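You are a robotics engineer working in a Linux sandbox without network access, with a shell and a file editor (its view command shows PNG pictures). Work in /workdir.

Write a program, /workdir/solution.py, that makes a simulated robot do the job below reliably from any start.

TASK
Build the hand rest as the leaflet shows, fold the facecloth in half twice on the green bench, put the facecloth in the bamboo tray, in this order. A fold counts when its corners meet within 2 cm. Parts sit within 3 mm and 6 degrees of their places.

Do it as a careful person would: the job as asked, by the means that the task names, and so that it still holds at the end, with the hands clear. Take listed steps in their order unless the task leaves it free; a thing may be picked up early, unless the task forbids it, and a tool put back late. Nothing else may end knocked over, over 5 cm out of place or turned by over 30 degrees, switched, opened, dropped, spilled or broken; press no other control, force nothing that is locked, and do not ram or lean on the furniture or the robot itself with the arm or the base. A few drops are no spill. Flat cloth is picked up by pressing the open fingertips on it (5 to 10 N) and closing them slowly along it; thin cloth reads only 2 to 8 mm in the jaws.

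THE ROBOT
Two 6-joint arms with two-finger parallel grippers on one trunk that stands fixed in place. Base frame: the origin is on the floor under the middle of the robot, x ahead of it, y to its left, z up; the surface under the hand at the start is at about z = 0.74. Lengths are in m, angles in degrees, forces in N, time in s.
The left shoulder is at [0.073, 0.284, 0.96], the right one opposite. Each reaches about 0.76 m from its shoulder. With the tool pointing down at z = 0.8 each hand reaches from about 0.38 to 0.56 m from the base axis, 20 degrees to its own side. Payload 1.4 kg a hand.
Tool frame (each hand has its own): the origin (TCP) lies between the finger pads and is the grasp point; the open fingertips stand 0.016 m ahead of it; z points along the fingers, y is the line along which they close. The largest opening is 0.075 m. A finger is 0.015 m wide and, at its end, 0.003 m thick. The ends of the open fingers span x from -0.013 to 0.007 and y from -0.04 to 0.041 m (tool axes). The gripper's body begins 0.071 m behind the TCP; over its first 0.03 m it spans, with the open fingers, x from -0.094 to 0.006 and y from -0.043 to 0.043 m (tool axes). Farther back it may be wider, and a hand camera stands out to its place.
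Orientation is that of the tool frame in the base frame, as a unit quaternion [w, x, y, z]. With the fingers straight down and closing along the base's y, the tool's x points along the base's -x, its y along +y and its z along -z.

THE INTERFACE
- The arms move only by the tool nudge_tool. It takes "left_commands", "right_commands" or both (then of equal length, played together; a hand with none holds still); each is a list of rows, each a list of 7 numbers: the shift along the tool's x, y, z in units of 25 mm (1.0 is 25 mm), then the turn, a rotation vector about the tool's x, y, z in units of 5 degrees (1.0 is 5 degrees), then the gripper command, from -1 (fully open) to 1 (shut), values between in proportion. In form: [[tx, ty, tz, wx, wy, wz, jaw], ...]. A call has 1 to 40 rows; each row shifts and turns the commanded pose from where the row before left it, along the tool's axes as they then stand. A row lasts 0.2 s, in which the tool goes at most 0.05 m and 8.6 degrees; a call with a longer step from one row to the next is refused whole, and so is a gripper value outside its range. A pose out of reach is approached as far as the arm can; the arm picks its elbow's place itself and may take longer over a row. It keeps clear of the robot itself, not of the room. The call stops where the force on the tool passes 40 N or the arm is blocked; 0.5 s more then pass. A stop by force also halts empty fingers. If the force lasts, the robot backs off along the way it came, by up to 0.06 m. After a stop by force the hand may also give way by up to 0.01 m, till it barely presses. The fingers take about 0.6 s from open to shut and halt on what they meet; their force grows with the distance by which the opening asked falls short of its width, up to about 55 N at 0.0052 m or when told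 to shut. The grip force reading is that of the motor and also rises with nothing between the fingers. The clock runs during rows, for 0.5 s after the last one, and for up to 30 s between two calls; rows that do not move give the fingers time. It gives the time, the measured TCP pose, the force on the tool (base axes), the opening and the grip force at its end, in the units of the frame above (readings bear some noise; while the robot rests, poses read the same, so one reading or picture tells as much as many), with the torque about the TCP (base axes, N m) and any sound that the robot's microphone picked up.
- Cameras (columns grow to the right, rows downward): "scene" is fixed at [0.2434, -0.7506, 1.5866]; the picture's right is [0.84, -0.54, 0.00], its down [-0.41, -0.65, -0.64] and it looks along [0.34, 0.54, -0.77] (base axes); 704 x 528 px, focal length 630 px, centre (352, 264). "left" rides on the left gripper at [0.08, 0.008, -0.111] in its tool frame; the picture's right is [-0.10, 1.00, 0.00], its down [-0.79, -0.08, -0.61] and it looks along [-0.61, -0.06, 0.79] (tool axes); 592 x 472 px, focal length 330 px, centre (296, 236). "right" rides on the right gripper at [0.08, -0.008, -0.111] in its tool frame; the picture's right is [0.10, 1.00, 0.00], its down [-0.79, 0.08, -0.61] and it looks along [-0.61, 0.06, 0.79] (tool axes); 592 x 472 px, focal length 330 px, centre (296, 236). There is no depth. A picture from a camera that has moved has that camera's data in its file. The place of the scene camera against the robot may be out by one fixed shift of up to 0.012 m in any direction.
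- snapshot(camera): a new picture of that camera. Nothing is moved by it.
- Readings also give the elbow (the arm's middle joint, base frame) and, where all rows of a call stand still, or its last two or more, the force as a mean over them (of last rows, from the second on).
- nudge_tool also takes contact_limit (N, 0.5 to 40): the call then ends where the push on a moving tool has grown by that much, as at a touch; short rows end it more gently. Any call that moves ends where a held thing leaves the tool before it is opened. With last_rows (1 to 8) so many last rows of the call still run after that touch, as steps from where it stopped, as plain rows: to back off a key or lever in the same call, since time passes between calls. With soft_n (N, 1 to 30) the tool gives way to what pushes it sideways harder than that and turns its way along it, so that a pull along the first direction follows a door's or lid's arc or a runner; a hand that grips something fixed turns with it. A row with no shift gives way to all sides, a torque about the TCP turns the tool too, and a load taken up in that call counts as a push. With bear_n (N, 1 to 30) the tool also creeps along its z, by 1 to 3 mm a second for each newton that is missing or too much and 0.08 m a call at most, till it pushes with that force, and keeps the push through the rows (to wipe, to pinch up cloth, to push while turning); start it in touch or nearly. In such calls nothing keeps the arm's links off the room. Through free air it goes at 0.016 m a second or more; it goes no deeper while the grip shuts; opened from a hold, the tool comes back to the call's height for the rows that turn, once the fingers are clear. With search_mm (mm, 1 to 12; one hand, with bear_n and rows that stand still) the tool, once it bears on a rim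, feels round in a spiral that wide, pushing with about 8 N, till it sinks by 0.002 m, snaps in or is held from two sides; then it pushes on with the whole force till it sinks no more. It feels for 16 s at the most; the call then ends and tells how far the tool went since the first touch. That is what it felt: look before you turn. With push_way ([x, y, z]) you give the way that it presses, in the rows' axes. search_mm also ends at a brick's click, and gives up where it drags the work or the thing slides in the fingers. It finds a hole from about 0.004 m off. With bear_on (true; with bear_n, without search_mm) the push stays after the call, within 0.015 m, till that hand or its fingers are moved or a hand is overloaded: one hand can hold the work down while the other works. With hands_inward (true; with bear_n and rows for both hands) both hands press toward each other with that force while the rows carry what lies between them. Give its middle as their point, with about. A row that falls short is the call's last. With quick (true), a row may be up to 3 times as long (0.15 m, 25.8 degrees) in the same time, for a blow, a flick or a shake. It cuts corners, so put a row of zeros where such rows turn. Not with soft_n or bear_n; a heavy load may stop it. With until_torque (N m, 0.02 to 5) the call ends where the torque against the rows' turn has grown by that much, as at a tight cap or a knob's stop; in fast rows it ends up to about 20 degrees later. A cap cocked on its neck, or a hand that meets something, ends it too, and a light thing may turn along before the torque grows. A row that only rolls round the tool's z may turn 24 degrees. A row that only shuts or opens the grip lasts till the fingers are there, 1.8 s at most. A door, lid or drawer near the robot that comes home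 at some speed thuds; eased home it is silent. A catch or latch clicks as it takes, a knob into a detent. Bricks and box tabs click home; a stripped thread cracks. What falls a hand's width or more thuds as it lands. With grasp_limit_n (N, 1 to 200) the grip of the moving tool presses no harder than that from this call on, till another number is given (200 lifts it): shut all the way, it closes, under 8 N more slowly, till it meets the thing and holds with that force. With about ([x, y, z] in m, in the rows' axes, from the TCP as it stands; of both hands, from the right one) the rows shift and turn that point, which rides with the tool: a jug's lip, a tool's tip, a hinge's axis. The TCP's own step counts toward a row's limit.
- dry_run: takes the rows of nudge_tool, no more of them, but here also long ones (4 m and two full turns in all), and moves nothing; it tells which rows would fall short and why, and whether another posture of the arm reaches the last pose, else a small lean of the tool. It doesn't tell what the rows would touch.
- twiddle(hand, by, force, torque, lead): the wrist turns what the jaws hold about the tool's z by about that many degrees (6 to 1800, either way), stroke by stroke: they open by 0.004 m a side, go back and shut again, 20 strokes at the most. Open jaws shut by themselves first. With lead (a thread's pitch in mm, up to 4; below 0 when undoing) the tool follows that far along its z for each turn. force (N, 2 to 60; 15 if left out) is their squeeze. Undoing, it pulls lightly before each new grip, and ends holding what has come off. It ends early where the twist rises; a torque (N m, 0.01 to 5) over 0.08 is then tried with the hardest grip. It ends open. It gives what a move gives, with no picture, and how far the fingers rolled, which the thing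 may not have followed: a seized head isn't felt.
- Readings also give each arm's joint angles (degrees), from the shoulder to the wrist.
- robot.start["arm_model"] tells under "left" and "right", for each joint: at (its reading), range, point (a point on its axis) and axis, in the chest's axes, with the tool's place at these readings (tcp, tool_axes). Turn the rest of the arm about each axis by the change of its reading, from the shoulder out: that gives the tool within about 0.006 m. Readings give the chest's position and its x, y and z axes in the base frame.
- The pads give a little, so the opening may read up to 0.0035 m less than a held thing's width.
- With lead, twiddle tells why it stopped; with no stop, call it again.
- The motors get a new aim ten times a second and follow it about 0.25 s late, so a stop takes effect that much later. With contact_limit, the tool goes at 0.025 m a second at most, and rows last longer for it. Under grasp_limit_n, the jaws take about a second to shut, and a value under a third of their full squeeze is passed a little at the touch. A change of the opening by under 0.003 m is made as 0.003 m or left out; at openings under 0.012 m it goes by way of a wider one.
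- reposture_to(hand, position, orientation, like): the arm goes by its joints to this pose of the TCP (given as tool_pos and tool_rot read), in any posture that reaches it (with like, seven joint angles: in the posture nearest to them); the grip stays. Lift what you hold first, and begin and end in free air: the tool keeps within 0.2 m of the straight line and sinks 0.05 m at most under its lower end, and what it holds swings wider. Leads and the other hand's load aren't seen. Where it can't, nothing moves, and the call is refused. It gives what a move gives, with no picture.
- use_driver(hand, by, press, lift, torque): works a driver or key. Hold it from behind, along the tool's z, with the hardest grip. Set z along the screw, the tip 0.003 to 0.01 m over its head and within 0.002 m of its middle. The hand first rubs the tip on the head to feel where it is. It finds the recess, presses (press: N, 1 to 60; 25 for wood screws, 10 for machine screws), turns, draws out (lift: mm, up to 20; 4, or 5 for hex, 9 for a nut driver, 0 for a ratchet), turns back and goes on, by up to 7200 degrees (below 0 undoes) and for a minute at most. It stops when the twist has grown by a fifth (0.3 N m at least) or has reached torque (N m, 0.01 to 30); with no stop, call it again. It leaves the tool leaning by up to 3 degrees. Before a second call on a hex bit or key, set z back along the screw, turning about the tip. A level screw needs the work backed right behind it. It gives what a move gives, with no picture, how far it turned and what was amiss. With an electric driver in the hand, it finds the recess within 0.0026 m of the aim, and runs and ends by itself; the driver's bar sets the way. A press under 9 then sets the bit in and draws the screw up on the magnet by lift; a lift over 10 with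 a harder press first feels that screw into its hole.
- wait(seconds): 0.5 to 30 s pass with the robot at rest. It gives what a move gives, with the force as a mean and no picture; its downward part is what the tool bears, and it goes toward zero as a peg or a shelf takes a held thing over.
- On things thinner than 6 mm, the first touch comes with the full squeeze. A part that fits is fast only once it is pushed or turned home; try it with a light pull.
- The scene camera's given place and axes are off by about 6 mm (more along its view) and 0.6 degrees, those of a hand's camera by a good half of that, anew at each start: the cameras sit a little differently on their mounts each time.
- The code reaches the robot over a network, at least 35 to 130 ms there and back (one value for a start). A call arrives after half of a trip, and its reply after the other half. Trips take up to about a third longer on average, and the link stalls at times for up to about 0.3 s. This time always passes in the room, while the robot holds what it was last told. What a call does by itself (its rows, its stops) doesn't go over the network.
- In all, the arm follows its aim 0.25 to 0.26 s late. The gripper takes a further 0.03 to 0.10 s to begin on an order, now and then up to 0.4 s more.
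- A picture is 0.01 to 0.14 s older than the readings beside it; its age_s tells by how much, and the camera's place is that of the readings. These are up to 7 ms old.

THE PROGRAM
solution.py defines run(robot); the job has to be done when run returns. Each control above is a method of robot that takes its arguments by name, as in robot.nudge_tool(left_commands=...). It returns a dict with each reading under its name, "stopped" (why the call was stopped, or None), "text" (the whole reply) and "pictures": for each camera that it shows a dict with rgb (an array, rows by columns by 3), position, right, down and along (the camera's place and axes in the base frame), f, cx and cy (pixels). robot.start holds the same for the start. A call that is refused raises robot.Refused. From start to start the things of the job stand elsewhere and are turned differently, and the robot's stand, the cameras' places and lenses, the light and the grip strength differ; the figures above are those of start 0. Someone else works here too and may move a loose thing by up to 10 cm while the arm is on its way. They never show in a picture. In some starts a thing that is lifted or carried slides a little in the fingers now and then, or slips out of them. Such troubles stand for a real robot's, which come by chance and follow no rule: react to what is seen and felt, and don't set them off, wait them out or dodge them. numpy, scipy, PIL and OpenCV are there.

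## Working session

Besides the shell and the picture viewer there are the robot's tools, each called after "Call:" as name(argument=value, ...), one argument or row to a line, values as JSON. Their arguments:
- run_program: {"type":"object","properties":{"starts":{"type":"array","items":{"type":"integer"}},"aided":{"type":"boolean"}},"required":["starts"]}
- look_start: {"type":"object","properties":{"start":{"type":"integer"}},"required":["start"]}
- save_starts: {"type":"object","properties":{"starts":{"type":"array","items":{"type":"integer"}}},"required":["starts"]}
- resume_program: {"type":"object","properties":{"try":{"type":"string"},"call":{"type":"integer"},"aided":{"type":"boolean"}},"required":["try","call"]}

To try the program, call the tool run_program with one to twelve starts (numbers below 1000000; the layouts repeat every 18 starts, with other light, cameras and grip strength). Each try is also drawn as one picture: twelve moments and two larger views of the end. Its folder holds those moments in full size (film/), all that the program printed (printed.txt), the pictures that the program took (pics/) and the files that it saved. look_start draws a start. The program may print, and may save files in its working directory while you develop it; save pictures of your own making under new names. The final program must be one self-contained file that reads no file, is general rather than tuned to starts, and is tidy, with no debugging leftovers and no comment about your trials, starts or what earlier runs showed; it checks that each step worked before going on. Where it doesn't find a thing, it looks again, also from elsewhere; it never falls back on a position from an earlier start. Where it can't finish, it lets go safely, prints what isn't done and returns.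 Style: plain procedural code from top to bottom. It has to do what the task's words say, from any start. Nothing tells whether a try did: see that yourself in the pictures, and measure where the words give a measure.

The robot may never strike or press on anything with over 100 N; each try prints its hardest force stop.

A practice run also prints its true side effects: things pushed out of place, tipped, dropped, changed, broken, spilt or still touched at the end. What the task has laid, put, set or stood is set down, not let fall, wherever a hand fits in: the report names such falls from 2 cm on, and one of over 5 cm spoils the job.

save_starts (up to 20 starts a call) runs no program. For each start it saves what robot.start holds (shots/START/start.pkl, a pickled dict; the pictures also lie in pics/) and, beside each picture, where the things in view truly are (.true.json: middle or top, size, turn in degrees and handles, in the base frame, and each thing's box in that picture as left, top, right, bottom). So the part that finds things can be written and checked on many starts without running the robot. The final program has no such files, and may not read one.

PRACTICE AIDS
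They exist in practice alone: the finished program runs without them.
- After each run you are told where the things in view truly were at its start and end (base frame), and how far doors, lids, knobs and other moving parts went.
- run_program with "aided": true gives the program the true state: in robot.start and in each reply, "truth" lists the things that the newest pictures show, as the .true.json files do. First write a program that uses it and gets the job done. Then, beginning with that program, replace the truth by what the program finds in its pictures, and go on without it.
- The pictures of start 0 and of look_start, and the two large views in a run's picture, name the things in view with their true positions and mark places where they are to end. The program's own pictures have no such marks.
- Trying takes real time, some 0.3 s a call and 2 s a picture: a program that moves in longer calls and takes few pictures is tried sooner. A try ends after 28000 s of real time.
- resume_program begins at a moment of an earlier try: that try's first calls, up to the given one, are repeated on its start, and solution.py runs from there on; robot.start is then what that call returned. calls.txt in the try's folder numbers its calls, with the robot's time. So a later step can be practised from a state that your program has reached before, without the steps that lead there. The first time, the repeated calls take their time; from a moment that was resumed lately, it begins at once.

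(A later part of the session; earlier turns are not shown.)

```bash
cd /workdir; cat src/a_base.py; cat src/h_cloth.py
```

```text
import re

import cv2
import numpy as np
from scipy import ndimage
from scipy.optimize import least_squares
from scipy.spatial.transform import Rotation
from scipy.stats import theilslopes

UP = np.array([0.0, 0.0, 1.0])
HANDS = ("left", "right")
MAX_OPENING = 0.075
TIP = 0.016
S = {}


class Unfinished(Exception):
    """A step that could not be brought about."""


# ---------------------------------------------------------------- geometry

def unit(v):
    v = np.asarray(v, float)
    return v / max(np.linalg.norm(v), 1e-12)


def wrap(angle, period=360.0):
    return (angle + period / 2) % period - period / 2


def way(heading):
    return np.array([np.cos(np.radians(heading)), np.sin(np.radians(heading)), 0.0])


def heading_of(v):
    return float(np.degrees(np.arctan2(v[1], v[0])))


def turn(axis, degrees):
    return Rotation.from_rotvec(unit(axis) * np.radians(degrees)).as_matrix()


def ramp(value, zero, one):
    return np.clip((value - zero) / (one - zero), 0, 1)


def rotvec(R):
    return Rotation.from_matrix(R).as_rotvec()


def frame(R, p):
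    T = np.eye(4)
    T[:3, :3] = R
    T[:3, 3] = p
    return T


def inverse(T):
    return frame(T[:3, :3].T, -T[:3, :3].T @ T[:3, 3])


def apply(T, points):
    return np.asarray(points, float) @ T[:3, :3].T + T[:3, 3]


def shifted(T, v):
    return frame(T[:3, :3], T[:3, 3] + v)


def nudge(x):
    """The pose for a shift and a rotation vector."""
    return frame(Rotation.from_rotvec(x[3:]).as_matrix(), x[:3])


def offset(A, B):
    """The shift and rotation vector, in A's axes, that lead to B."""
    D = inverse(A) @ B
    return np.concatenate([D[:3, 3], rotvec(D[:3, :3])])


def spread(*sizes):
    """Covariance of a pose from its three shifts (m) and three turns (degrees)."""
    return np.diag((np.concatenate([sizes[:3], np.radians(sizes[3:])]) + 1e-7) ** 2)


def blend(A, B, s):
    R = A[:3, :3] @ Rotation.from_rotvec(s * rotvec(A[:3, :3].T @ B[:3, :3])).as_matrix()
    return frame(R, (1 - s) * A[:3, 3] + s * B[:3, 3])


def down_pose(p, heading, pitch=0.0, roll=0.0):
    """Fingers down, camera looking along heading; pitch swings the tips that way, roll to its left."""
    ahead, left = way(heading), way(heading + 90)
    R = np.column_stack([-ahead, left, -UP])
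    return frame(turn(ahead, roll) @ turn(left, -pitch) @ R, p)


# ---------------------------------------------------------------- arm model

def read_arm_model(start):
    chest = frame(np.array(start["chest axes"]).T, start["chest position"])
    S["arm"] = {}
    for hand in HANDS:
        model = start["arm_model"][hand]
        P, A, at = apply(chest, model["point"]), np.array(model["axis"]), model["at"]
        wrist = P[5] + A[5] * np.dot(P[6] - P[5], A[5])
        upper, fore = P[3] - P[1], P[4] - P[3]
        bend = np.degrees(np.arccos(np.dot(unit(upper), unit(fore))))
        S["arm"][hand] = dict(
            base=np.array([P[0][0], P[0][1], P[1][2]]), offset=np.linalg.norm((P[1] - P[0])[:2]),
            links=[np.linalg.norm(v) for v in (upper, fore, wrist - P[4])],
            wrist=np.array(model["tool_axes"]) @ (wrist - apply(chest, model["tcp"])),
            kink=at[3] - bend, range=np.array(model["range"])[[0, 1, 3, 4, 5, 6]], sign=A[0][2])


def joints(hand, T):
    """Joint angles for a tool pose and the length by which the arm could still stretch."""
    arm = S["arm"][hand]
    l1, l2, l3 = arm["links"]
    z = T[:3, 2]
    w = apply(T, arm["wrist"]) - arm["base"]
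    azimuth = heading_of(w)
    out, side = way(azimuth), way(azimuth + 90)
    slope = np.arctan2(z @ out, z[2]) % (2 * np.pi)
    r = w @ out - arm["offset"] - l3 * np.sin(slope)
    h = w[2] - l3 * np.cos(slope)
    d = np.hypot(r, h)
    bend = np.arccos(np.clip((d * d - l1 * l1 - l2 * l2) / (2 * l1 * l2), -1, 1))
    q2 = np.degrees(np.arctan2(r, h) - np.arctan2(l2 * np.sin(bend), l1 + l2 * np.cos(bend)))
    q3 = np.degrees(bend) + arm["kink"]
    q5 = 90 - np.degrees(np.arcsin(np.clip(z @ side, -1, 1))) * arm["sign"]
    y0 = unit(side - z * (z @ side))
    q6 = np.degrees(np.arctan2(np.cross(y0, T[:3, 1]) @ z, y0 @ T[:3, 1])) * arm["sign"]
    return np.array([azimuth * arm["sign"], q2, q3, np.degrees(slope) - q2 - q3, q5, q6]), l1 + l2 - d


def tool_at(hand, q):
    """The tool pose for these joint angles."""
    arm = S["arm"][hand]
    out, side = way(q[0] * arm["sign"]), way(q[0] * arm["sign"] + 90)
    slopes = np.radians([q[1], q[1] + q[2] - arm["kink"], q[1] + q[2] + q[3]])
    links = np.outer(np.sin(slopes), out) + np.outer(np.cos(slopes), UP)
    swing = np.radians(90 - q[4]) * arm["sign"]
    z = np.cos(swing) * links[2] + np.sin(swing) * side
    y = turn(z, q[5] * arm["sign"]) @ unit(side - z * (z @ side))
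    R = np.column_stack([np.cross(y, z), y, z])
    return frame(R, arm["base"] + arm["offset"] * out + arm["links"] @ links - R @ arm["wrist"])


def joint_axes(hand, T):
    """A point on each joint's axis and its direction, with the tool at T."""
    arm = S["arm"][hand]
    l1, l2, l3 = arm["links"]
    q = joints(hand, T)[0]
    out, side = way(q[0] * arm["sign"]), way(q[0] * arm["sign"] + 90)
    link = lambda angle: np.sin(np.radians(angle)) * out + np.cos(np.radians(angle)) * UP
    shoulder, wrist = arm["base"] + arm["offset"] * out, apply(T, arm["wrist"])
    last = link(q[1] + q[2] + q[3])
    points = [arm["base"], shoulder, shoulder + l1 * link(q[1]), wrist - l3 * last, wrist, wrist]
    return np.array(points), np.array([UP, side, side, side, np.cross(side, last), T[:3, 2]])


def bent(hand, T, angles):
    """The tool's pose once the joints have turned on by these angles (radians)."""
    points, axes = joint_axes(hand, T)
    for point, R in zip(points[::-1], Rotation.from_rotvec(axes * angles[:, None]).as_matrix()[::-1]):
        T = frame(R, point - R @ point) @ T
    return T


# ---------------------------------------------------------------- moving

def take(reply):
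    S["now"] = reply
    return reply


def pose(hand):
    w, x, y, z = S["now"][hand + "_tool_rot"]
    return frame(Rotation.from_quat([x, y, z, w]).as_matrix(), S["now"][hand + "_tool_pos"])


def opening(hand):
    return S["now"][hand + "_opening"]


def jaw_value(width):
    return float(np.clip(1 - 2 * width / MAX_OPENING, -1, 1))


def row(A, B, width):
    D = inverse(A) @ B
    return [*map(float, D[:3, 3] / 0.025), *map(float, np.degrees(rotvec(D[:3, :3])) / 5), jaw_value(width)]


def play(paths, widths=None, **options):
    """Run each hand through its list of commanded poses, one a row."""
    rows = {}
    for hand, path in paths.items():
        asked = np.broadcast_to((widths or {}).get(hand, S["jaw"][hand]), len(path))
        rows[hand] = [row(A, B, w) for A, B, w in zip([S["aim"][hand]] + list(path), path, asked)]
        S["jaw"][hand] = float(asked[-1])
    count = len(next(iter(rows.values())))
    for first in range(0, count, 40):
        reply = take(S["robot"].nudge_tool(**{h + "_commands": r[first:first + 40] for h, r in rows.items()}, **options))
        reply["short"] = re.findall(r"(left|right) hand out of reach.*?row (\d+).*?short by ([\d.]+) m", reply["text"])
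        if reply["stopped"] or reply["short"]:
            log_cut(reply)  #dev
            break
    played = min(first + int(reply["short"][0][1]), count) if reply["short"] else count
    for hand, path in paths.items():
        S["aim"][hand] = pose(hand) if reply["stopped"] or options.get("bear_n") else path[played - 1]
    for hand, _, length in reply["short"]:
        lack = S["aim"][hand][:3, 3] - pose(hand)[:3, 3]
        S["aim"][hand] = shifted(pose(hand), max(np.linalg.norm(lack) - float(length), 0) * unit(lack))
    return reply


def route(legs, speed, spin=30.0):
    """For each hand, poses along straight legs through its goals, in step with each other and eased at both ends."""
    knots = {hand: [S["aim"][hand]] + list(goals) for hand, goals in legs.items()}
    times = np.max([[max(np.linalg.norm(B[:3, 3] - A[:3, 3]) / speed, np.degrees(np.linalg.norm(offset(A, B)[3:])) / spin, 1e-6)
                     for A, B in zip(poses, poses[1:])] for poses in knots.values()], axis=0)
    ends = np.concatenate([[0], np.cumsum(times)])
    n = int(np.ceil(ends[-1] / 0.2)) + 2
    steps = np.minimum(np.minimum(np.arange(n) + 1, n - np.arange(n)), 2.0) ** 1.3
    stages = np.interp(np.cumsum(steps) / steps.sum() * ends[-1], ends, np.arange(len(ends)) - 1e-9)
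    return {hand: [blend(poses[int(s)], poses[int(s) + 1], s % 1) for s in stages] for hand, poses in knots.items()}


def sweep(hand, A, B):
    """Poses from A to B with the joints turning evenly."""
    a, b = joints(hand, A)[0], joints(hand, B)[0]
    return [tool_at(hand, a + s * (b - a)) for s in np.linspace(0, 1, int(np.abs(b - a).max() / 8) + 3)[1:-1]] + [B]


def move(hand, *goals, speed=0.18, width=None, **options):
    return play(route({hand: goals}, speed), None if width is None else {hand: width}, **options)


def set_jaws(hand, width, rows=1, **options):
    widths = np.linspace(S["jaw"][hand], width, rows + 1)[1:]
    return play({hand: [S["aim"][hand]] * rows}, {hand: widths}, **options)


def begin(robot):
    S.clear()
    S["robot"] = robot
    take(robot.start)
    read_arm_model(robot.start)
    S["aim"] = {hand: pose(hand) for hand in HANDS}
    S["jaw"] = {hand: MAX_OPENING for hand in HANDS}


# ---------------------------------------------------------------- seeing the cloth and the free bench

CLOTH_Z = BENCH_Z + 0.004
MAP_LOW, MAP_HIGH, MAP_STEP = np.array([-0.05, -0.55]), np.array([0.95, 0.95]), 0.0025
UNSEEN, OTHER, GREEN, PINK = range(4)


def colours(view):
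    """Each pixel's class: the bench's green, the cloth's pink or something else."""
    red, yellow, _ = np.moveaxis(tints(view["smooth"]), -1, 0)
    full = view["smooth"] > 258
    green = (red < -0.05) & (yellow - red > np.where(full[..., 1], 0.05, 0.21))
    pink = np.minimum(red, red - 1.6 * yellow) > np.where(full[..., 0], 0.02, 0.14)
    classes = np.select([pink, green], [PINK, GREEN], OTHER).astype(np.uint8)
    paint_boxes(classes, view, part_boxes(), OTHER)
    return classes * view["free"]


def chart(view, z=CLOTH_Z):
    """The picture's classes laid out on the bench."""
    _, pixels, seen = top_view(view, z, MAP_LOW, MAP_HIGH, MAP_STEP)
    return sample(colours(view), pixels, nearest=True) * seen


def scene_chart():
    """A chart by the fixed camera, of which only the bench and the cloth count, since the arms hide much from it."""
    classes = chart(view_of(S["robot"].snapshot(camera="scene")["pictures"]["scene"]))
    return classes * (classes > OTHER)


def cells(points):
    """The chart's column and row for places on the bench."""
    return ((np.asarray(points)[..., :2] - MAP_LOW) / MAP_STEP)[..., ::-1]


def places(columns_rows, z=CLOTH_Z):
    xy = MAP_LOW + MAP_STEP * np.asarray(columns_rows, float)[..., ::-1]
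    return np.concatenate([xy, np.full_like(xy[..., :1], z)], -1)


def disc(radius):
    return cv2.getStructuringElement(cv2.MORPH_ELLIPSE, (2 * int(round(radius / MAP_STEP)) + 1,) * 2)


def cloth_in(classes):
    """The cloth in a chart: its cells, outline, area and middle, and the places where it runs out of sight."""
    pink = cv2.morphologyEx((classes == PINK).astype(np.uint8), cv2.MORPH_CLOSE, disc(0.0025))
    contours = cv2.findContours(pink, cv2.RETR_EXTERNAL, cv2.CHAIN_APPROX_NONE)[0]
    contour = max(contours, key=cv2.contourArea, default=None)
    if contour is None or cv2.contourArea(contour) * MAP_STEP ** 2 < 0.003:
        return None
    mask = cv2.drawContours(np.zeros_like(pink), [contour], 0, 1, -1)
    outline = places(contour[:, 0])
    hidden = sample(cv2.dilate((classes == UNSEEN).astype(np.uint8), disc(0.005)), contour[:, 0], nearest=True) > 0
    return dict(mask=mask, outline=outline, area=mask.sum() * MAP_STEP ** 2, hidden=outline[hidden], plain=~hidden,
                middle=places(np.argwhere(mask).mean(0)[::-1]))


def lookout(hand, target, avoid=None):
    """A high pose from which the camera sees the bench round target as steeply and as freely as may be."""
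    base, options = S["arm"][hand]["base"], []
    for swing in range(-90, 91, 30):
        for pitch in range(-30, 31, 10):
            for roll in range(-30, 31, 10):
                R = down_pose([0, 0, 0], heading_of(target - base) + swing, pitch, roll)
                ray = apply(R @ S["mount"][hand], unit([0, -0.27, 1])) - (R @ S["mount"][hand])[:3, 3]
                for distance in (0.55, 0.48):
                    T = shifted(R, target - distance * ray - (R @ S["mount"][hand])[:3, 3])
                    cost = np.degrees(np.arccos(-ray[2])) + 150 * (0.55 - distance) + 0.05 * abs(swing)
                    cost += 20 * max(0, 6 - slack(hand, T)) + 500 * max(0, 0.2 - T[0, 3])
                    if avoid is not None:
                        cost += max(0, 60 - np.degrees(np.linalg.norm(offset(avoid, T)[3:])))
                    options.append((cost, T))
    return min(options, key=lambda option: option[0])[1]


def meet_tray(hand):
    """Calibrate the second hand on the tray, as far as it gets a good view of it."""
    for T in (vantage(hand, tray()[:3, 3], 0.40), lookout(hand, tray()[:3, 3]), vantage(hand, tray()[:3, 3], 0.46, 25)):
        travel(hand, T, width=MAX_OPENING, speed=0.25)
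        view = look(hand)
        fit = see_tray(view, part_boxes(), need=0.8, tries=80)
        log('meet', hand, round(fit['share'], 2), fit['count'])  #dev
        note_bench(chart(view))
        if fit["good"]:
            return note_bamboo(view)


def nearest_hand(p):
    return min(HANDS, key=lambda hand: np.linalg.norm(p - S["arm"][hand]["base"]))


def survey(target=None):
    """Look from above, and elsewhere if need be, till the whole cloth is seen; gives the cloth."""
    spots = [np.array([x, y, CLOTH_Z]) for x, y in ((0.45, 0.2), (0.3, 0.55), (0.45, -0.15), (0.6, 0.45), (0.3, -0.5))]
    classes, T, cloth, hand, asked = None, None, None, None, False
    for k in range(7):
        if target is None:
            guess = None if asked else cloth_in(scene_chart())
            target, classes, asked = guess["middle"] if guess else spots[k % len(spots)], None, True
        if classes is None and (hand is None or hand != nearest_hand(target)):
            hand = nearest_hand(target)
            park(other(hand))
        T = lookout(hand, target, T)
        travel(hand, T, width=MAX_OPENING, speed=0.25)
        early = cloth_in(chart(look(hand)))  #dev
        take(S["robot"].wait(seconds=0.5))
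        view = look(hand)
        late = cloth_in(chart(view)); early and late and np.linalg.norm(early['middle'] - late['middle']) > 0.005 and log('  SWAY', mm(late['middle'] - early['middle']))  #dev
        see_tray(view, part_boxes(), need=0.8)
        new = chart(view)
        note_bench(new)
        if np.median(view["rgb"].max(2)[view["free"] > 0]) > 240:
            note_bench(scene_chart())
        cloth = cloth_in(new)
        classes = new if classes is None or (cloth and not len(cloth["hidden"])) else np.where(classes == UNSEEN, new, classes)
        cloth = cloth_in(classes)
        log('  survey', hand, cloth and (round(float(cloth['area']), 4), len(cloth['hidden']), cloth['middle'][:2]))  #dev
        if cloth and len(cloth["hidden"]) < 4:
            break
        target = cloth and (cloth["middle"] + cloth["hidden"].mean(0)) / 2
    if not cloth:
        raise Unfinished("the facecloth was not found")
    S["cloth"] = cloth
    return cloth


def note_bench(classes):
    """Add a chart to what is known of the bench, and find what stands on it besides the tray."""
    S["bench"] = np.maximum(S["bench"], np.minimum(classes, GREEN))
    free = cv2.morphologyEx((S["bench"] == GREEN).astype(np.uint8), cv2.MORPH_CLOSE, disc(0.008))
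    S["free"] = cv2.morphologyEx(free, cv2.MORPH_OPEN, disc(0.012))
    rest = np.zeros_like(free)
    if S["free"].any():
        cv2.fillConvexPoly(rest, cv2.convexHull(cv2.findNonZero(S["free"])), 1)
    S["free"] = cv2.morphologyEx(S["free"] | rest & (S["bench"] == UNSEEN), cv2.MORPH_CLOSE, disc(0.008))
    corners = apply(tray(), ring(np.add(TRAY_SIZE[:2], 0.09), 0.02, 0)[0])
    cv2.fillConvexPoly(rest, np.round(cells(corners)).astype(np.int32), 0)
    rest[:int(cells([0.3, 0])[1])] = 0
    rest = cv2.morphologyEx(rest * (S["bench"] == OTHER) * (1 - free), cv2.MORPH_OPEN, disc(0.015))
    S["distance"] = cv2.distanceTransform(1 - rest, cv2.DIST_L2, 3) * MAP_STEP


def border(cloth, F, heading, first, last):
    """The straight border of the cloth toward a heading in the frame F, between two places along it:
    how far out it passes F's origin and by how many degrees it is turned; None if too little of it is seen."""
    outline = apply(inverse(F @ frame(turn(UP, heading), 0)), cloth["outline"])
    slices = [np.flatnonzero(np.abs(outline[:, 1] - y) < 0.002) for y in np.arange(first, last, 0.005)]
    edge = np.array([outline[k] for k in (ks[outline[ks, 0].argmax()] for ks in slices if len(ks)) if cloth["plain"][k]])
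    if len(edge) < 6:
        return None
    slope, out = theilslopes(edge[:, 0], edge[:, 1], method="joint")[:2]
    return out, -np.degrees(np.arctan(slope))
```

```bash
cd /workdir; python exp/s1.py 041 2>&1 | cut -c1-260 | head -70; cat exp/s1.py; ls runs | tail -30
```

```text
144 all 26 
   V0.06/21 sz17 [ 7.6 21.5] z-2.4 o14.4 U6 r:[30, 46, 48, 72] h:227 l:153 t:154
   REAL sz1 None s:154 out[306.7]
   REAL sz1 [-27.5 5. ] z-4.2 o8.5 U0 r:[2, 4, 36, 68] h:231 l:269 s:271 out[66.]
145 all 17 
   V0.045/21 sz41 [-4.2 19.8] sz84 [-9.2 19.8] z2.9 o8.0 U14 r:[8, 15, 33, 52] sz41 [-24.2 17.3] z7.5 o8.8 U14 r:[9, 15, 25, 54] sz54 [-31.7 27.3] z6.3 o12.3 U0 r:[8, 12, 15, 37] h:37 l:32 t:36
   REAL sz42 [11.4 29.8] sz247 None s:36 out[401.4]
   REAL sz42 [ 7.2 27.1] sz162 [19.7 24.6] s:36 out[401.3]
   REAL sz42 [15. 29.2] sz267 None s:36 out[401.2]
   REAL sz42 [ 4.9 24.1] sz109 [12.4 21.6] s:36 out[400.3]
147 all 30 
   V0.06/21 sz8 [-7.8 14.9] z-2.7 o8.4 U2 r:[29, 31, 42, 78] h:70 l:67 t:72
   REAL sz12 [13.9 27.6] z-6.1 o7.1 sz19 [21.4 37.6] z-3. o1.8 s:79 out[234.8]
148 all 22 
   V0.06/21 sz33 [-0.2 12. ] z7.7 o7.9 U18 r:[0, 11, 14, 37] sz33 [-2.7 14.5] z7.4 o8.5 U18 r:[4, 9, 13, 39] sz33 [-0.2 14.5] z9.1 o7.9 U17 r:[13, 15, 35, 60] t:35
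   REAL sz38 [ 7.6 21.4] z5.9 o7.6 U0 r:[8, 9, 12, 36] h:37 l:73 s:80 out[11.3]
150 all 14 
   V0.06/21 sz18 [-11.8 12.6] z0.3 o8.0 U2 r:[26, 45, 49, 63] h:45 l:38 t:26
   V0.045/27 sz13 [10.8 21.2] z-2.9 o7.0 U8 r:[0, 6, 10, 31] sz13 [-11.7 18.7] z-0.6 o3.2 sz8 [-41.7 16.2] z0.8 o2.7 t:30
   V0.045/21 sz18 [-3.6 13.9] z-0.1 o7.7 U0 r:[40, 49, 56, 59] h:27 l:27 t:33
   REAL sz12 [-5.3 16.1] z-0.7 o7.5 U0 r:[32, 44, 54, 54] h:33 l:37 s:41 out[6.]
   REAL
151 all 19 
   V0.045/21 sz13 [-0.4 14.8] z4.8 o8.4 U0 r:[60, 67, 72, 74] h:21 l:18 t:20
   V0.06/21 sz3 [ 8.5 14.9] z-0.1 o8.8 U3 r:[18, 22, 29, 36] h:25 l:23 t:18
   V0.045/27 sz0 [17.5 20.6] z-3.7 o8.4 U0 r:[60, 65, 68, 70] h:18 l:18 t:16
   REAL sz0 [-4. 21.8] z0.3 o8.0 U0 r:[46, 61, 67, 80] h:32 l:23 s:28 out[-3.]
   REAL
152 all 18 
   V0.045/27 sz23 [-4.2 11. ] z5. o7.2 U0 r:[47, 48, 52, 73] h:32 l:22 t:29
   V0.045/21 sz18 [12.9 20.8] z4.6 o8.6 U16 r:[5, 9, 25, 50] sz18 [-17.1 13.3] z2.9 o7.2 U18 r:[14, 16, 28, 65] sz20 [-9.6 15.8] z1.9 o8.8 U18 r:[1, 3, 16, 26] t:26
   V0.06/21 sz21 [16.3 19.7] z4.9 o7.2 U18 r:[41, 44, 50, 57] h:209 l:102 t:98
   REAL sz1 [-25.8 19.9] z0.1 o7.0 U3 r:[0, 0, 22, 61] h:187 l:182 s:185 out[26.6]
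157 all 19 
   V0.045/27 sz3 [-0. 17.5] z-5.3 o8.4 U0 r:[43, 45, 59, 76] h:42 l:22 t:26
   V0.045/21 sz1 [18.4 21.7] z-3.8 o8.4 U6 r:[0, 48, 63, 80] sz1 [-21.6 26.7] z-0.5 o6.5 U18 r:[0, 37, 51, 83] sz1 [-36.6 24.2] z-5.3 o9.1 U2 r:[37, 40, 56, 78] h:43 l:25 t:26
   V0.06/21 sz0 [ 3.4 22.8] z-4.9 o8.0 U0 r:[44, 44, 54, 75] h:31 l:19 t:24
   REAL sz0 [-4.7 2.7] z-5.4 o8.7 U0 r:[46, 48, 55, 75] h:33 l:24 s:25 out[0.7]
   REAL
158 all 22 
   V0.06/21 sz13 [ 0. 10.] z-2.9 o9.0 U3 r:[30, 32, 55, 70] h:45 l:30 t:35
   V0.045/27 sz3 [-0. 10.] z-2.7 o6.4 U8 r:[0, 29, 55, 71] sz3 [-0. 12.5] z-3.4 o5.9 U1 r:[0, 6, 45, 70] h:251 l:156 t:152
   REAL sz37 None s:152 out[234.2]
160 all 16 
   V0.045/21 sz13 [ 0. 17.5] z-0. o8.4 U9 r:[49, 61, 63, 80] h:33 l:12 t:22
   V0.06/21 sz1 [-0. 20.] z1.4 o12.9 U1 r:[15, 31, 46, 55] h:243 l:162 t:163
   REAL sz1 [4.8 5.8] z-2.6 o7.0 U8 r:[0, 2, 41, 52] sz1 [ 4.8 13.3] z-2.6 o3.2 sz1 [-0.2 18.3] z-6.3 o2.8 s:167 out[359.]
# stow trials
import re,glob,sys,numpy as np
for d in sorted(sum([glob.glob(f'/workdir/runs/{r}_start*') for r in sys.argv[1].split(',')],[])):
    out=''; on=False
    for l in open(d+'/log.txt'):
        w=l[9:].split()
        if not w: continue
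        if w[0]=='VARIANT': on=True; out+='\n   V%s/%s'%(w[1],w[2])
        if w[0]=='TRUTH' and w[1]=='folded': E=np.array(eval(re.search(r'\[\[.*?\]\]',l)[0]),float); first='%d'%np.linalg.norm(E[:,None,:2]-E[:,:2],axis=2).max()
        if not on: continue
        if w[0]=='tray': out+='\n   REAL'
        if w[0]=='seize': out+=' sz'+re.sub(r'\s+',' ',l.split('right')[1].strip())
        if w[0]=='shut': out+=' z%s o%.1f'%(re.search(r'\[(.*?)\]',l[9:])[1].split()[2],1000*float(w[-1]))
        if w[0]=='UNDER': out+=' U%d'%w[1].count('3')
        if w[0]=='TRUTH' and w[1] in('raised','hang','laid','tried','stowed'):
            E=np.array(eval(re.search(r'\[\[.*?\]\]',l)[0]),float)
            out+=' %s:%s'%(w[1][0],(np.sort(E[:,2])-743).astype(int).tolist() if w[1]=='raised' else '%d'%np.linalg.norm(E[:,None]-E,axis=2).max() if w[1]=='hang' else '%d'%np.linalg.norm(E[:,None,:2]-E[:,:2],axis=2).max())
        if w[0]=='OUT': out+=' out'+w[1]
    if on: print(d[-3:],'all',first,out)
039_start116
039_start117
039_start118
039_start120
039_start121
039_start122
040_start126
040_start127
040_start128
040_start130
040_start131
040_start133
040_start135
040_start136
040_start137
040_start138
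040_start141
040_start143
041_start144
041_start145
041_start147
041_start148
041_start150
041_start151
041_start152
041_start155
041_start157
041_start158
041_start159
041_start160
```

```bash
cd /workdir; tail -32 runs/041_start155/log.txt | cut -c1-230; python exp/m8.py 041 | cut -c1-330
```

```text
[ 281.4]   tray 0.88 253
[ 281.4]   loose [('c', [56.7, -53.4, 7.8], 1.0), ('c', [-56.7, -53.9, 7.9], 1.0)]
[ 284.8]   tray 0.85 380
[ 284.8]   loose [('c', [-56.1, -52.3, 7.7], 1.0), ('c', [56.7, -53.4, 7.8], 1.0)]
[ 288.9]   tray 0.87 294
[ 288.9]   loose [('b', [-7.7, 45.7, 7.8], 1.0), ('c', [-56.3, -53.2, 7.8], 1.0), ('c', [56.6, -52.8, 8.0], 1.0)]
[ 288.9] ===== 2 bridge right 487 [-7.7 45.7  7.8] lean 25.0
[ 294.0]   tray 0.92 27
[ 294.0]   part 0.41 300 1.0 [-3.6  2.1 -0.7  0.  -0.1  0.2] err [-14.2  -4.5  -6. ]
[ 299.2]   tray 0.83 303
[ 299.2]   loose [('b', [-1.6, 48.8, 6.0], 1.0), ('c', [56.7, -52.8, 8.0], 1.0), ('c', [-56.7, -53.6, 7.9], 1.0)]
[ 299.2] ===== 2 bridge right 534 [-1.6 48.8  6. ] lean 25.0
[ 305.2]   tray 0.96 26
[ 305.2]   part 0.4 292 1.0 [-8.1 -0.7 -0.5 -0.  -0.   0.4] err [-12.5  -4.1  -7.5]
[ 310.4]   tray 0.82 304
[ 310.4]   loose [('c', [56.6, -52.8, 8.0], 1.0), ('c', [-56.5, -53.6, 7.9], 1.0)]
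[ 314.0]   tray 0.89 298
[ 314.0]   loose [('c', [57.0, -51.8, 8.0], 1.0), ('c', [-56.3, -52.3, 7.8], 1.0)]
[ 318.2]   tray 0.89 252
[ 318.2]   loose [('b', [16.8, 47.2, 5.0], 1.0), ('c', [56.6, -53.6, 7.8], 1.0), ('c', [-56.7, -54.1, 7.8], 1.0)]
[ 318.2] ===== 2 bridge right 547 [16.8 47.2  5. ] lean 25.0
[ 324.6]   tray 0.97 36
[ 324.6]   part 0.41 299 0.99 [-6.3  0.9 -0.1  0.  -0.1  0.5] err [ 7.7 -4.2 -8.1]
[ 329.9]   tray 0.82 305
[ 329.9]   loose [('b', [16.8, 48.8, 5.9], 1.0), ('c', [56.6, -52.9, 8.0], 1.0), ('c', [-56.7, -53.4, 7.9], 1.0)]
[ 329.9] ===== 2 bridge right 540 [16.8 48.8  5.9] lean 25.0
[ 335.9]   tray 0.97 36
[ 335.9]   part 0.39 288 1.0 [ 1.  -0.4 -0.5  0.  -0.1  0.5] err [15.  -3.8 -7.6]
[ 341.0]   tray 0.81 305
[ 341.0]   loose [('c', [56.6, -52.9, 8.0], 1.0), ('c', [-56.6, -53.7, 7.8], 1.0)]
[ 341.0] FAILED the hand rest is not complete
[ 345.7] TRUTH end open 0.48 top 0.796 [[302, 332, 743], [298, 205, 752], [494, 320, 743], [371, 470, 746]] sides [127, 227, 194, 154] 
144 48@202 p:68 p:70 p:73 p:70 s:68 H:80 H:100 F1:52[16,24]@589 *:52 F2:28[19,24]@737 X the facecloth 
145 43@187 p:57 p:67 H:64 H*:96 H*:99 F1:53[23,25]@582 R2(!40.3)(2.5)(2.5)*:100@688 F1:53[16,16]@767 F2:27[15,24]@838 ****:28 X the facecloth 
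147 *:45 p:56 p:60 p:61 H:71 H:98 H:99 F1:53[13,19]@589 F2:28[18,24]@656 *:24 X the facecloth 
148 48@199 p:63 p:70 p:75 H:81 H:100 F1*:52[8,25]@560 R2(!40.4)(!40.4)(!39.8)(5.0)(2.9):100@698 F1:53[12,18]@783 F2:28[22,24]@849 ******:25 X the facecloth 
150 48@211 p:66 H:82 H:100 F1:52[11,15]@444 F2:28[18,28]@508 ***:26
151 50@178 p:60 p:60 s:56 s:73 p:83 p:94 H:100 F1:51[15,18]@507 R2(!40.1)(!39.5)(2.9)(3.2):100@619 F1:52[14,16]@685 F2:28[20,22]@750 ***s:26
152 47@185 p:62 p:69 H:74 H:96 H:98 F1:53[15,19]@525 F2:28[17,27]@595 ****:26 X the facecloth 
155 X the hand rest  *:48
157 48@198 p:59 p:69 p:71 H:99 H:100 F1:53[14,18]@507 F2:28[15,21]@569
158 48@187 p:59 H:98 H:100 F1:52[17,34]@425 R2(2.1)(2.5):100@507 F1:52[17,17]@575 F2:28[17,26]@643 X the facecloth 
159 46@163 p:54 p:67 p:71 p:63 H:64 p:65 s:65 p:71 p:77 H:75 K(!39.7)(!40.5)(2.4)*:42@633 p:42 s:41 s:42 s:42 H:64 H:97 X the facecloth 
160 *:48 p:67 p:70 p:70 *H:75 H:100 F1:53[15,16]@562 F2:28[17,22]@624 **:30 X the facecloth 
```

```bash
cd /workdir; sed -n 1,200p runs/041_start155/log.txt | cut -c1-200 | grep -v "   tray 0" | sed -n 1,95p
```

```text
[  11.7] locate right 0.9011079668998718 373 [ 0.3341 -0.2411  0.7567]
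[  11.7]   loose [('l', [39.9, -116.2, 30.6], 1.0), ('b', [-0.4, 24.6, 6.0], 1.0), ('c', [56.8, -52.1, 8.0], 1.0), ('c', [-56.9, -52.0, 8.1], 1.0)]
[  17.3]   loose [('l', [-49.6, -115.9, 30.6], 1.0), ('l', [39.4, -116.8, 31.0], 1.0), ('b', [-0.1, 24.6, 6.2], 1.0), ('c', [-56.5, -52.1, 7.8], 1.0), ('c', [56.7, -52.0, 8.0], 1.0)]
[  17.3] ===== 0 leg right 90 [ -49.6 -115.9   30.6] lean 25.0
[  23.4]   part 0.87 103 0.98 [ 0.4  1.4  0.1 -0.1  0.  -0.1] err [ 0.6  1.1 -0.3]
[  26.9]   part 0.67 103 0.96 [-0.5 -0.2  0.3 -0.   0.4 -0.4] err [0.3 1.5 0. ]
[  29.4] closed     r p=[ 0.4043 -0.3452  0.7972] err=[-0.8  0.3  2.1] rot=[-0.1 -0.1 -0.1] F=[1.2, -0.2, 0.8] open=0.0227 ff=58.6 stop=None
[  34.0]   hand [(0.71, 40, 1.69, [-0.4, -0.5, 0.5]), (0.97, 52, 1.89, [-1.7, -4.0, -5.9])]  err [ 1.4 -0.2 -0.2]
[  35.7]   hand [(0.8, 40, 1.78, [-0.3, -0.5, 0.6]), (0.98, 57, 1.74, [-1.5, -4.4, -5.9])]  err [ 1.1 -0.3 -1.1]
[  37.1]   hand [(0.87, 40, 1.85, [-0.4, -0.5, 0.5]), (0.97, 36, 1.87, [4.0, -4.3, 2.2])]  err [ 1.8 -0.8 -0.5]
[  38.4]   over [-0.6 -0.2 18.2 -0.2 -0.1  0.2]
[  40.8] pressed    r p=[ 0.1884 -0.2797  0.7946] err=[ 3.3  2.1 15.3] rot=[-0.2 -0.2 -0. ] F=[3.4, 2.6, 16.5] open=0.0227 ff=58.6 stop=None
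[  40.8]   high -2.6 [ 0.2 -0.9 -2.6  0.2 -0.1  0.1]
[  41.6] eased      r p=[ 0.1881 -0.2792  0.797 ] err=[0. 0. 0.] rot=[0. 0. 0.] F=[-0.5, -0.1, 0.3] open=0.0227 ff=58.4 stop=stopped in row 1 (right hand): the force on the tool changed by as much as 
[  47.2]   sits 0 0.91 74 1.0 [ 0.1 -1.7 -1.5 -1.3 -0.   0.1] off 1.6 [([-70.6, 110.6, 31.0], 61, 0), ([41.4, -115.9, 31.0], 0, 0)]
[  47.2] ===== 1 leg right 13 [  39.4 -116.8   31. ] lean 0.0
[  50.5]   part 0.9 103 0.91 [-0.7  1.5 -0.2 -0.2 -0.  -0.4] err [-1.   0.4 -0.2]
[  54.9]   part 0.92 103 0.91 [ 0.3  0.4 -0.5 -0.2 -0.1  0.4] err [-0.5  0.2 -0.7]
[  56.7] closed     r p=[ 0.4374 -0.2627  0.796 ] err=[ 0.8 -0.2  0.1] rot=[-0.1 -0.4  0.1] F=[-0.2, -0.5, 0.5] open=0.0227 ff=59.2 stop=None
[  61.0]   hand [(0.95, 47, 1.94, [0.2, 0.1, 0.1]), (0.89, 50, 1.88, [0.4, 3.5, -2.7])]  err [ 0.7 -0.4 -0.5]
[  62.5]   hand [(0.9, 47, 1.89, [0.1, 0.2, 0.2]), (0.92, 49, 1.92, [-2.0, 3.1, 2.2])]  err [ 0.7 -0.5 -0.1]
[  64.0]   hand [(0.92, 47, 1.92, [0.3, 0.0, 0.2]), (0.93, 47, 1.93, [-0.4, 1.0, 1.0])]  err [ 0.1 -0.9 -0. ]
[  67.8]   over [-0.4  0.2 16.9 -0.1  0.1  0.2]
[  70.2] pressed    r p=[ 0.2384 -0.147   0.7952] err=[ 0.1  0.2 15.3] rot=[-0.2 -0.1 -0.2] F=[0.2, -2.0, 18.4] open=0.0227 ff=58.9 stop=None
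[  70.2]   high -1.5 [-0.1  1.  -1.5  0.1  0.3  0.3]
[  71.1] eased      r p=[ 0.238  -0.1474  0.7975] err=[0. 0. 0.] rot=[0. 0. 0.] F=[1.3, -0.5, -0.6] open=0.0227 ff=59.0 stop=stopped in row 2 (right hand): the force on the tool changed by as much as 
[  76.9]   sits 0 0.92 74 1.0 [-0.2 -1.9 -1.7 -1.4 -0.1  0. ] off 1.5 [([-70.6, 110.6, 31.0], 61, 0), ([69.1, 112.0, 31.0], 0, 0)]
[  76.9]   sits 1 0.93 73 0.92 [ 0.8 -0.5 -0.7 -0.3 -1.  -0.1] off 0.4 [([-70.6, 110.6, 31.0], 61, 0), ([69.1, 112.0, 31.0], 0, 0)]
[  76.9] ===== 2 bridge right 86 [-0.1 24.6  6.2] lean 25.0
[  81.6]   part 0.81 286 0.96 [-0.1 -0.4  0.4  0.   0.  -0.6] err [-0.9 -0.9  1.6]
[  84.9]   part 0.77 203 0.91 [ 0.6  0.1 -0.6  0.   0.2 -0.1] err [-0.3 -0.8  1. ]
[  86.9] closed     r p=[ 0.295  -0.2452  0.7683] err=[ 0.7 -0.4 -0.2] rot=[ 0.1 -0.4  0. ] F=[-0.4, 0.2, 0.2] open=0.0497 ff=60.1 stop=None
[  89.2]   hand [(0.62, 165, 1.54, [-1.5, 3.1, -0.2]), (0.72, 171, 1.62, [-4.1, 6.7, -1.7])]  err [0.1 4.2 4. ]
[  91.1]   hand [(0.65, 166, 1.57, [-1.3, 2.7, -0.0]), (0.74, 171, 1.64, [-3.4, 5.5, -2.2])]  err [-1.1  4.2  4.9]
[  92.8]   hand [(0.64, 166, 1.54, [-1.3, 2.8, -0.2]), (0.74, 171, 1.63, [-3.7, 5.9, -2.7])]  err [-1.3  4.   4.6]
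[  99.1]   over [-0.1  1.5 14.2  0.4  0.  -0.1]
[ 101.3] pressed    r p=[ 0.2118 -0.2119  0.8341] err=[-4.8 -3.8 20.1] rot=[-0.3  1.9  0.7] F=[0.4, 2.2, 15.7] open=0.0497 ff=59.3 stop=None
[ 101.3]   high 3.6 [-1.9  2.3  3.6  0.   1.3 -0.3]
[ 102.3] eased      r p=[ 0.2121 -0.212   0.8367] err=[0. 0. 0.] rot=[0. 0. 0.] F=[0.0, 1.2, -0.6] open=0.0497 ff=59.2 stop=stopped in row 2 (right hand): the force on the tool changed by as much as w
[ 104.9]   hand [(0.62, 165, 1.53, [-1.1, 2.5, -0.2]), (0.74, 171, 1.64, [-3.8, 5.8, -3.7])]  err [-1.5  3.   4.8]
[ 106.4]   hand [(0.61, 165, 1.5, [-1.4, 2.9, -0.1]), (0.75, 171, 1.66, [-4.2, 6.7, -2.9])]  err [-2.6  2.4  4.6]
[ 107.9]   hand [(0.62, 165, 1.55, [-1.2, 2.7, -0.1]), (0.75, 171, 1.66, [-4.1, 6.4, -3.4])]  err [-2.   3.1  4.7]
[ 114.2]   over [-1.9  0.9 14.5  0.1  0.7  0.1]
[ 128.2]   cut short: stopped in row 5 (right hand): it sank and bears again, or is held from two sides; the com
[ 128.2] pressed    r p=[ 0.2112 -0.213   0.8366] err=[0. 0. 0.] rot=[0. 0. 0.] F=[-0.4, 0.2, -0.3] open=0.0497 ff=58.9 stop=stopped in row 5 (right hand): it sank and bears again, or is held from two
[ 128.2]   high 6.1 [-2.5  2.6  6.1 -0.1 -0.9 -0.1]
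[ 129.2] eased      r p=[ 0.2116 -0.2125  0.8361] err=[0. 0. 0.] rot=[0. 0. 0.] F=[0.2, -0.6, -1.6] open=0.0497 ff=58.8 stop=stopped in row 2 (right hand): the force on the tool changed by as much as 
[ 130.6]   hand [(0.73, 166, 1.63, [-1.9, 3.4, -0.0]), (0.76, 170, 1.65, [-3.5, 5.9, 0.1])]  err [-1.1  3.2  3.5]
[ 132.2]   hand [(0.7, 166, 1.6, [-1.9, 3.4, -0.0]), (0.76, 170, 1.63, [-3.5, 5.9, 0.2])]  err [-1.5  2.8  3.2]
[ 133.7]   hand [(0.73, 166, 1.64, [-1.9, 3.5, -0.1]), (0.75, 170, 1.64, [-3.4, 5.8, 0.4])]  err [-1.1  2.2  3.7]
[ 137.5]   over [-0.6 -0.1 13.5 -0.   0.  -0.1]
[ 139.7] pressed    r p=[ 0.2132 -0.2134  0.8388] err=[ 0.2  0.  25. ] rot=[ 0.4  1.  -0.3] F=[1.6, 6.5, 21.2] open=0.0497 ff=59.2 stop=None
[ 139.7]   high 7.4 [-2.6  0.1  7.4 -0.3  2.   0.6]
[ 140.8] eased      r p=[ 0.2139 -0.2143  0.8417] err=[0. 0. 0.] rot=[0. 0. 0.] F=[1.2, 2.9, 2.4] open=0.0497 ff=59.2 stop=stopped in row 3 (right hand): the force on the tool changed by as much as wa
[ 142.0]   hand [(0.69, 166, 1.58, [-1.9, 3.3, -0.1]), (0.77, 169, 1.65, [-3.4, 5.6, -0.0])]  err [-0.7  2.6  3.3]
[ 143.5]   hand [(0.66, 166, 1.56, [-1.8, 3.2, -0.1]), (0.78, 169, 1.66, [-3.6, 5.9, -0.0])]  err [-1.5  2.   3.3]
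[ 145.0]   hand [(0.71, 166, 1.61, [-1.9, 3.3, -0.2]), (0.77, 169, 1.65, [-3.6, 5.9, -0.1])]  err [-1.1  2.9  4. ]
[ 150.1]   over [ 0.  -0.6 13.3  0.2 -0.  -0. ]
[ 167.8] pressed    r p=[ 0.2135 -0.2161  0.8407] err=[0. 0. 0.] rot=[0. 0. 0.] F=[1.0, 2.5, 7.5] open=0.0497 ff=58.9 stop=None
[ 167.8]   high 9.5 [-5.1 -1.   9.5  0.3  2.7  0.8]
[ 168.9] eased      r p=[ 0.2136 -0.2166  0.8422] err=[0. 0. 0.] rot=[0. 0. 0.] F=[-0.3, -0.5, 0.0] open=0.0497 ff=59.1 stop=stopped in row 2 (right hand): the force on the tool changed by as much as 
[ 176.3]   sits 2 0.32 334 -0.16 [-4.5 -1.9 -5.1 -1.9  2.8 -0.5] off 5.1 [([2.8, 52.3, 13.0], 0, 161)]
[ 179.6]   sits 2 0.41 255 -0.33 [-1.7  0.3 13.5 -0.4  1.6  0.4] off 2.0 [([2.8, 52.3, 13.0], 0, 161)]
[ 181.7]   loose [('b', [15.8, 49.6, 6.3], 1.0), ('c', [56.6, -52.5, 7.9], 1.0), ('c', [-56.8, -53.0, 7.8], 1.0)]
[ 181.7] ===== 2 bridge right 465 [15.8 49.6  6.3] lean 25.0
[ 187.7]   part 0.43 299 1.0 [ 1.1  1.7 -0.2  0.  -0.   0.5] err [14.1 -0.9 -6.9]
[ 192.9]   loose [('b', [2.1, 49.3, 6.5], 1.0), ('c', [56.8, -52.7, 7.9], 1.0), ('c', [-56.7, -53.4, 7.8], 1.0)]
[ 192.9] ===== 2 bridge right 469 [ 2.1 49.3  6.5] lean 25.0
[ 199.0]   part 0.4 299 0.99 [-6.8  0.7 -0.3  0.  -0.   0.3] err [-7.5 -2.3 -6.8]
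[ 204.3]   loose [('b', [15.0, 49.3, 6.9], 1.0), ('c', [56.7, -52.7, 8.0], 1.0), ('c', [-56.6, -53.4, 8.0], 1.0)]
[ 204.3] ===== 2 bridge right 465 [15.  49.3  6.9] lean 25.0
[ 210.2]   part 0.41 291 1.0 [-0.3  0.7 -0.2 -0.  -0.1  0.4] err [11.9 -2.3 -6.3]
[ 215.4]   loose [('c', [56.6, -52.9, 7.9], 1.0), ('c', [-56.6, -53.4, 7.9], 1.0)]
[ 219.0]   loose [('c', [-56.4, -52.2, 7.7], 1.0), ('c', [56.6, -51.7, 8.1], 1.0)]
[ 223.1]   loose [('c', [56.7, -53.4, 7.7], 1.0), ('c', [-56.5, -53.9, 8.0], 1.0)]
[ 226.5]   loose [('c', [-56.2, -52.3, 7.7], 1.0), ('c', [56.7, -53.4, 7.7], 1.0)]
[ 230.4]   loose [('b', [10.6, 45.8, 7.0], 1.0), ('c', [-56.7, -53.3, 7.7], 1.0), ('c', [56.7, -53.4, 8.1], 1.0)]
[ 230.4] ===== 2 bridge right 489 [10.6 45.8  7. ] lean 25.0
[ 235.3]   part 0.37 298 0.99 [-3.   2.4 -0.7  0.  -0.1  0.1] err [ 4.8 -4.1 -6.7]
[ 240.7]   loose [('b', [15.7, 49.1, 6.6], 1.0), ('c', [-56.7, -53.5, 7.9], 1.0), ('c', [56.8, -53.0, 7.8], 1.0)]
[ 240.7] ===== 2 bridge right 500 [15.7 49.1  6.6] lean 25.0
[ 246.5]   part 0.4 296 1.0 [-5.7 -0.5 -0.4  0.  -0.1  0.5] err [ 7.2 -3.7 -6.8]
[ 251.8]   loose [('b', [2.0, 48.9, 6.4], 1.0), ('c', [56.6, -52.9, 8.0], 1.0), ('c', [-56.7, -53.4, 7.9], 1.0)]
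[ 251.8] ===== 2 bridge right 508 [ 2.  48.9  6.4] lean 25.0
[ 257.7]   part 0.38 287 0.94 [ 5.3 -0.2 -0.5 -0.  -0.1  0.3] err [ 4.5 -3.5 -7.1]
[ 262.9]   loose [('b', [-1.2, 48.9, 6.1], 1.0), ('c', [-56.6, -53.5, 7.8], 1.0), ('c', [56.7, -52.8, 8.0], 1.0)]
[ 262.9] ===== 2 bridge right 519 [-1.2 48.9  6.1] lean 25.0
[ 267.7]   part 0.38 289 0.99 [-5.5 -0.2 -0.4 -0.  -0.1  0.6] err [-9.5 -3.6 -7.3]
[ 272.9]   loose [('c', [56.9, -52.8, 8.0], 1.0), ('c', [-56.6, -53.6, 7.9], 1.0)]
[ 276.9]   loose [('c', [56.9, -51.8, 8.1], 1.0), ('c', [-56.3, -52.3, 7.8], 1.0)]
[ 281.4]   loose [('c', [56.7, -53.4, 7.8], 1.0), ('c', [-56.7, -53.9, 7.9], 1.0)]
[ 284.8]   loose [('c', [-56.1, -52.3, 7.7], 1.0), ('c', [56.7, -53.4, 7.8], 1.0)]
[ 288.9]   loose [('b', [-7.7, 45.7, 7.8], 1.0), ('c', [-56.3, -53.2, 7.8], 1.0), ('c', [56.6, -52.8, 8.0], 1.0)]
[ 288.9] ===== 2 bridge right 487 [-7.7 45.7  7.8] lean 25.0
[ 294.0]   part 0.41 300 1.0 [-3.6  2.1 -0.7  0.  -0.1  0.2] err [-14.2  -4.5  -6. ]
```

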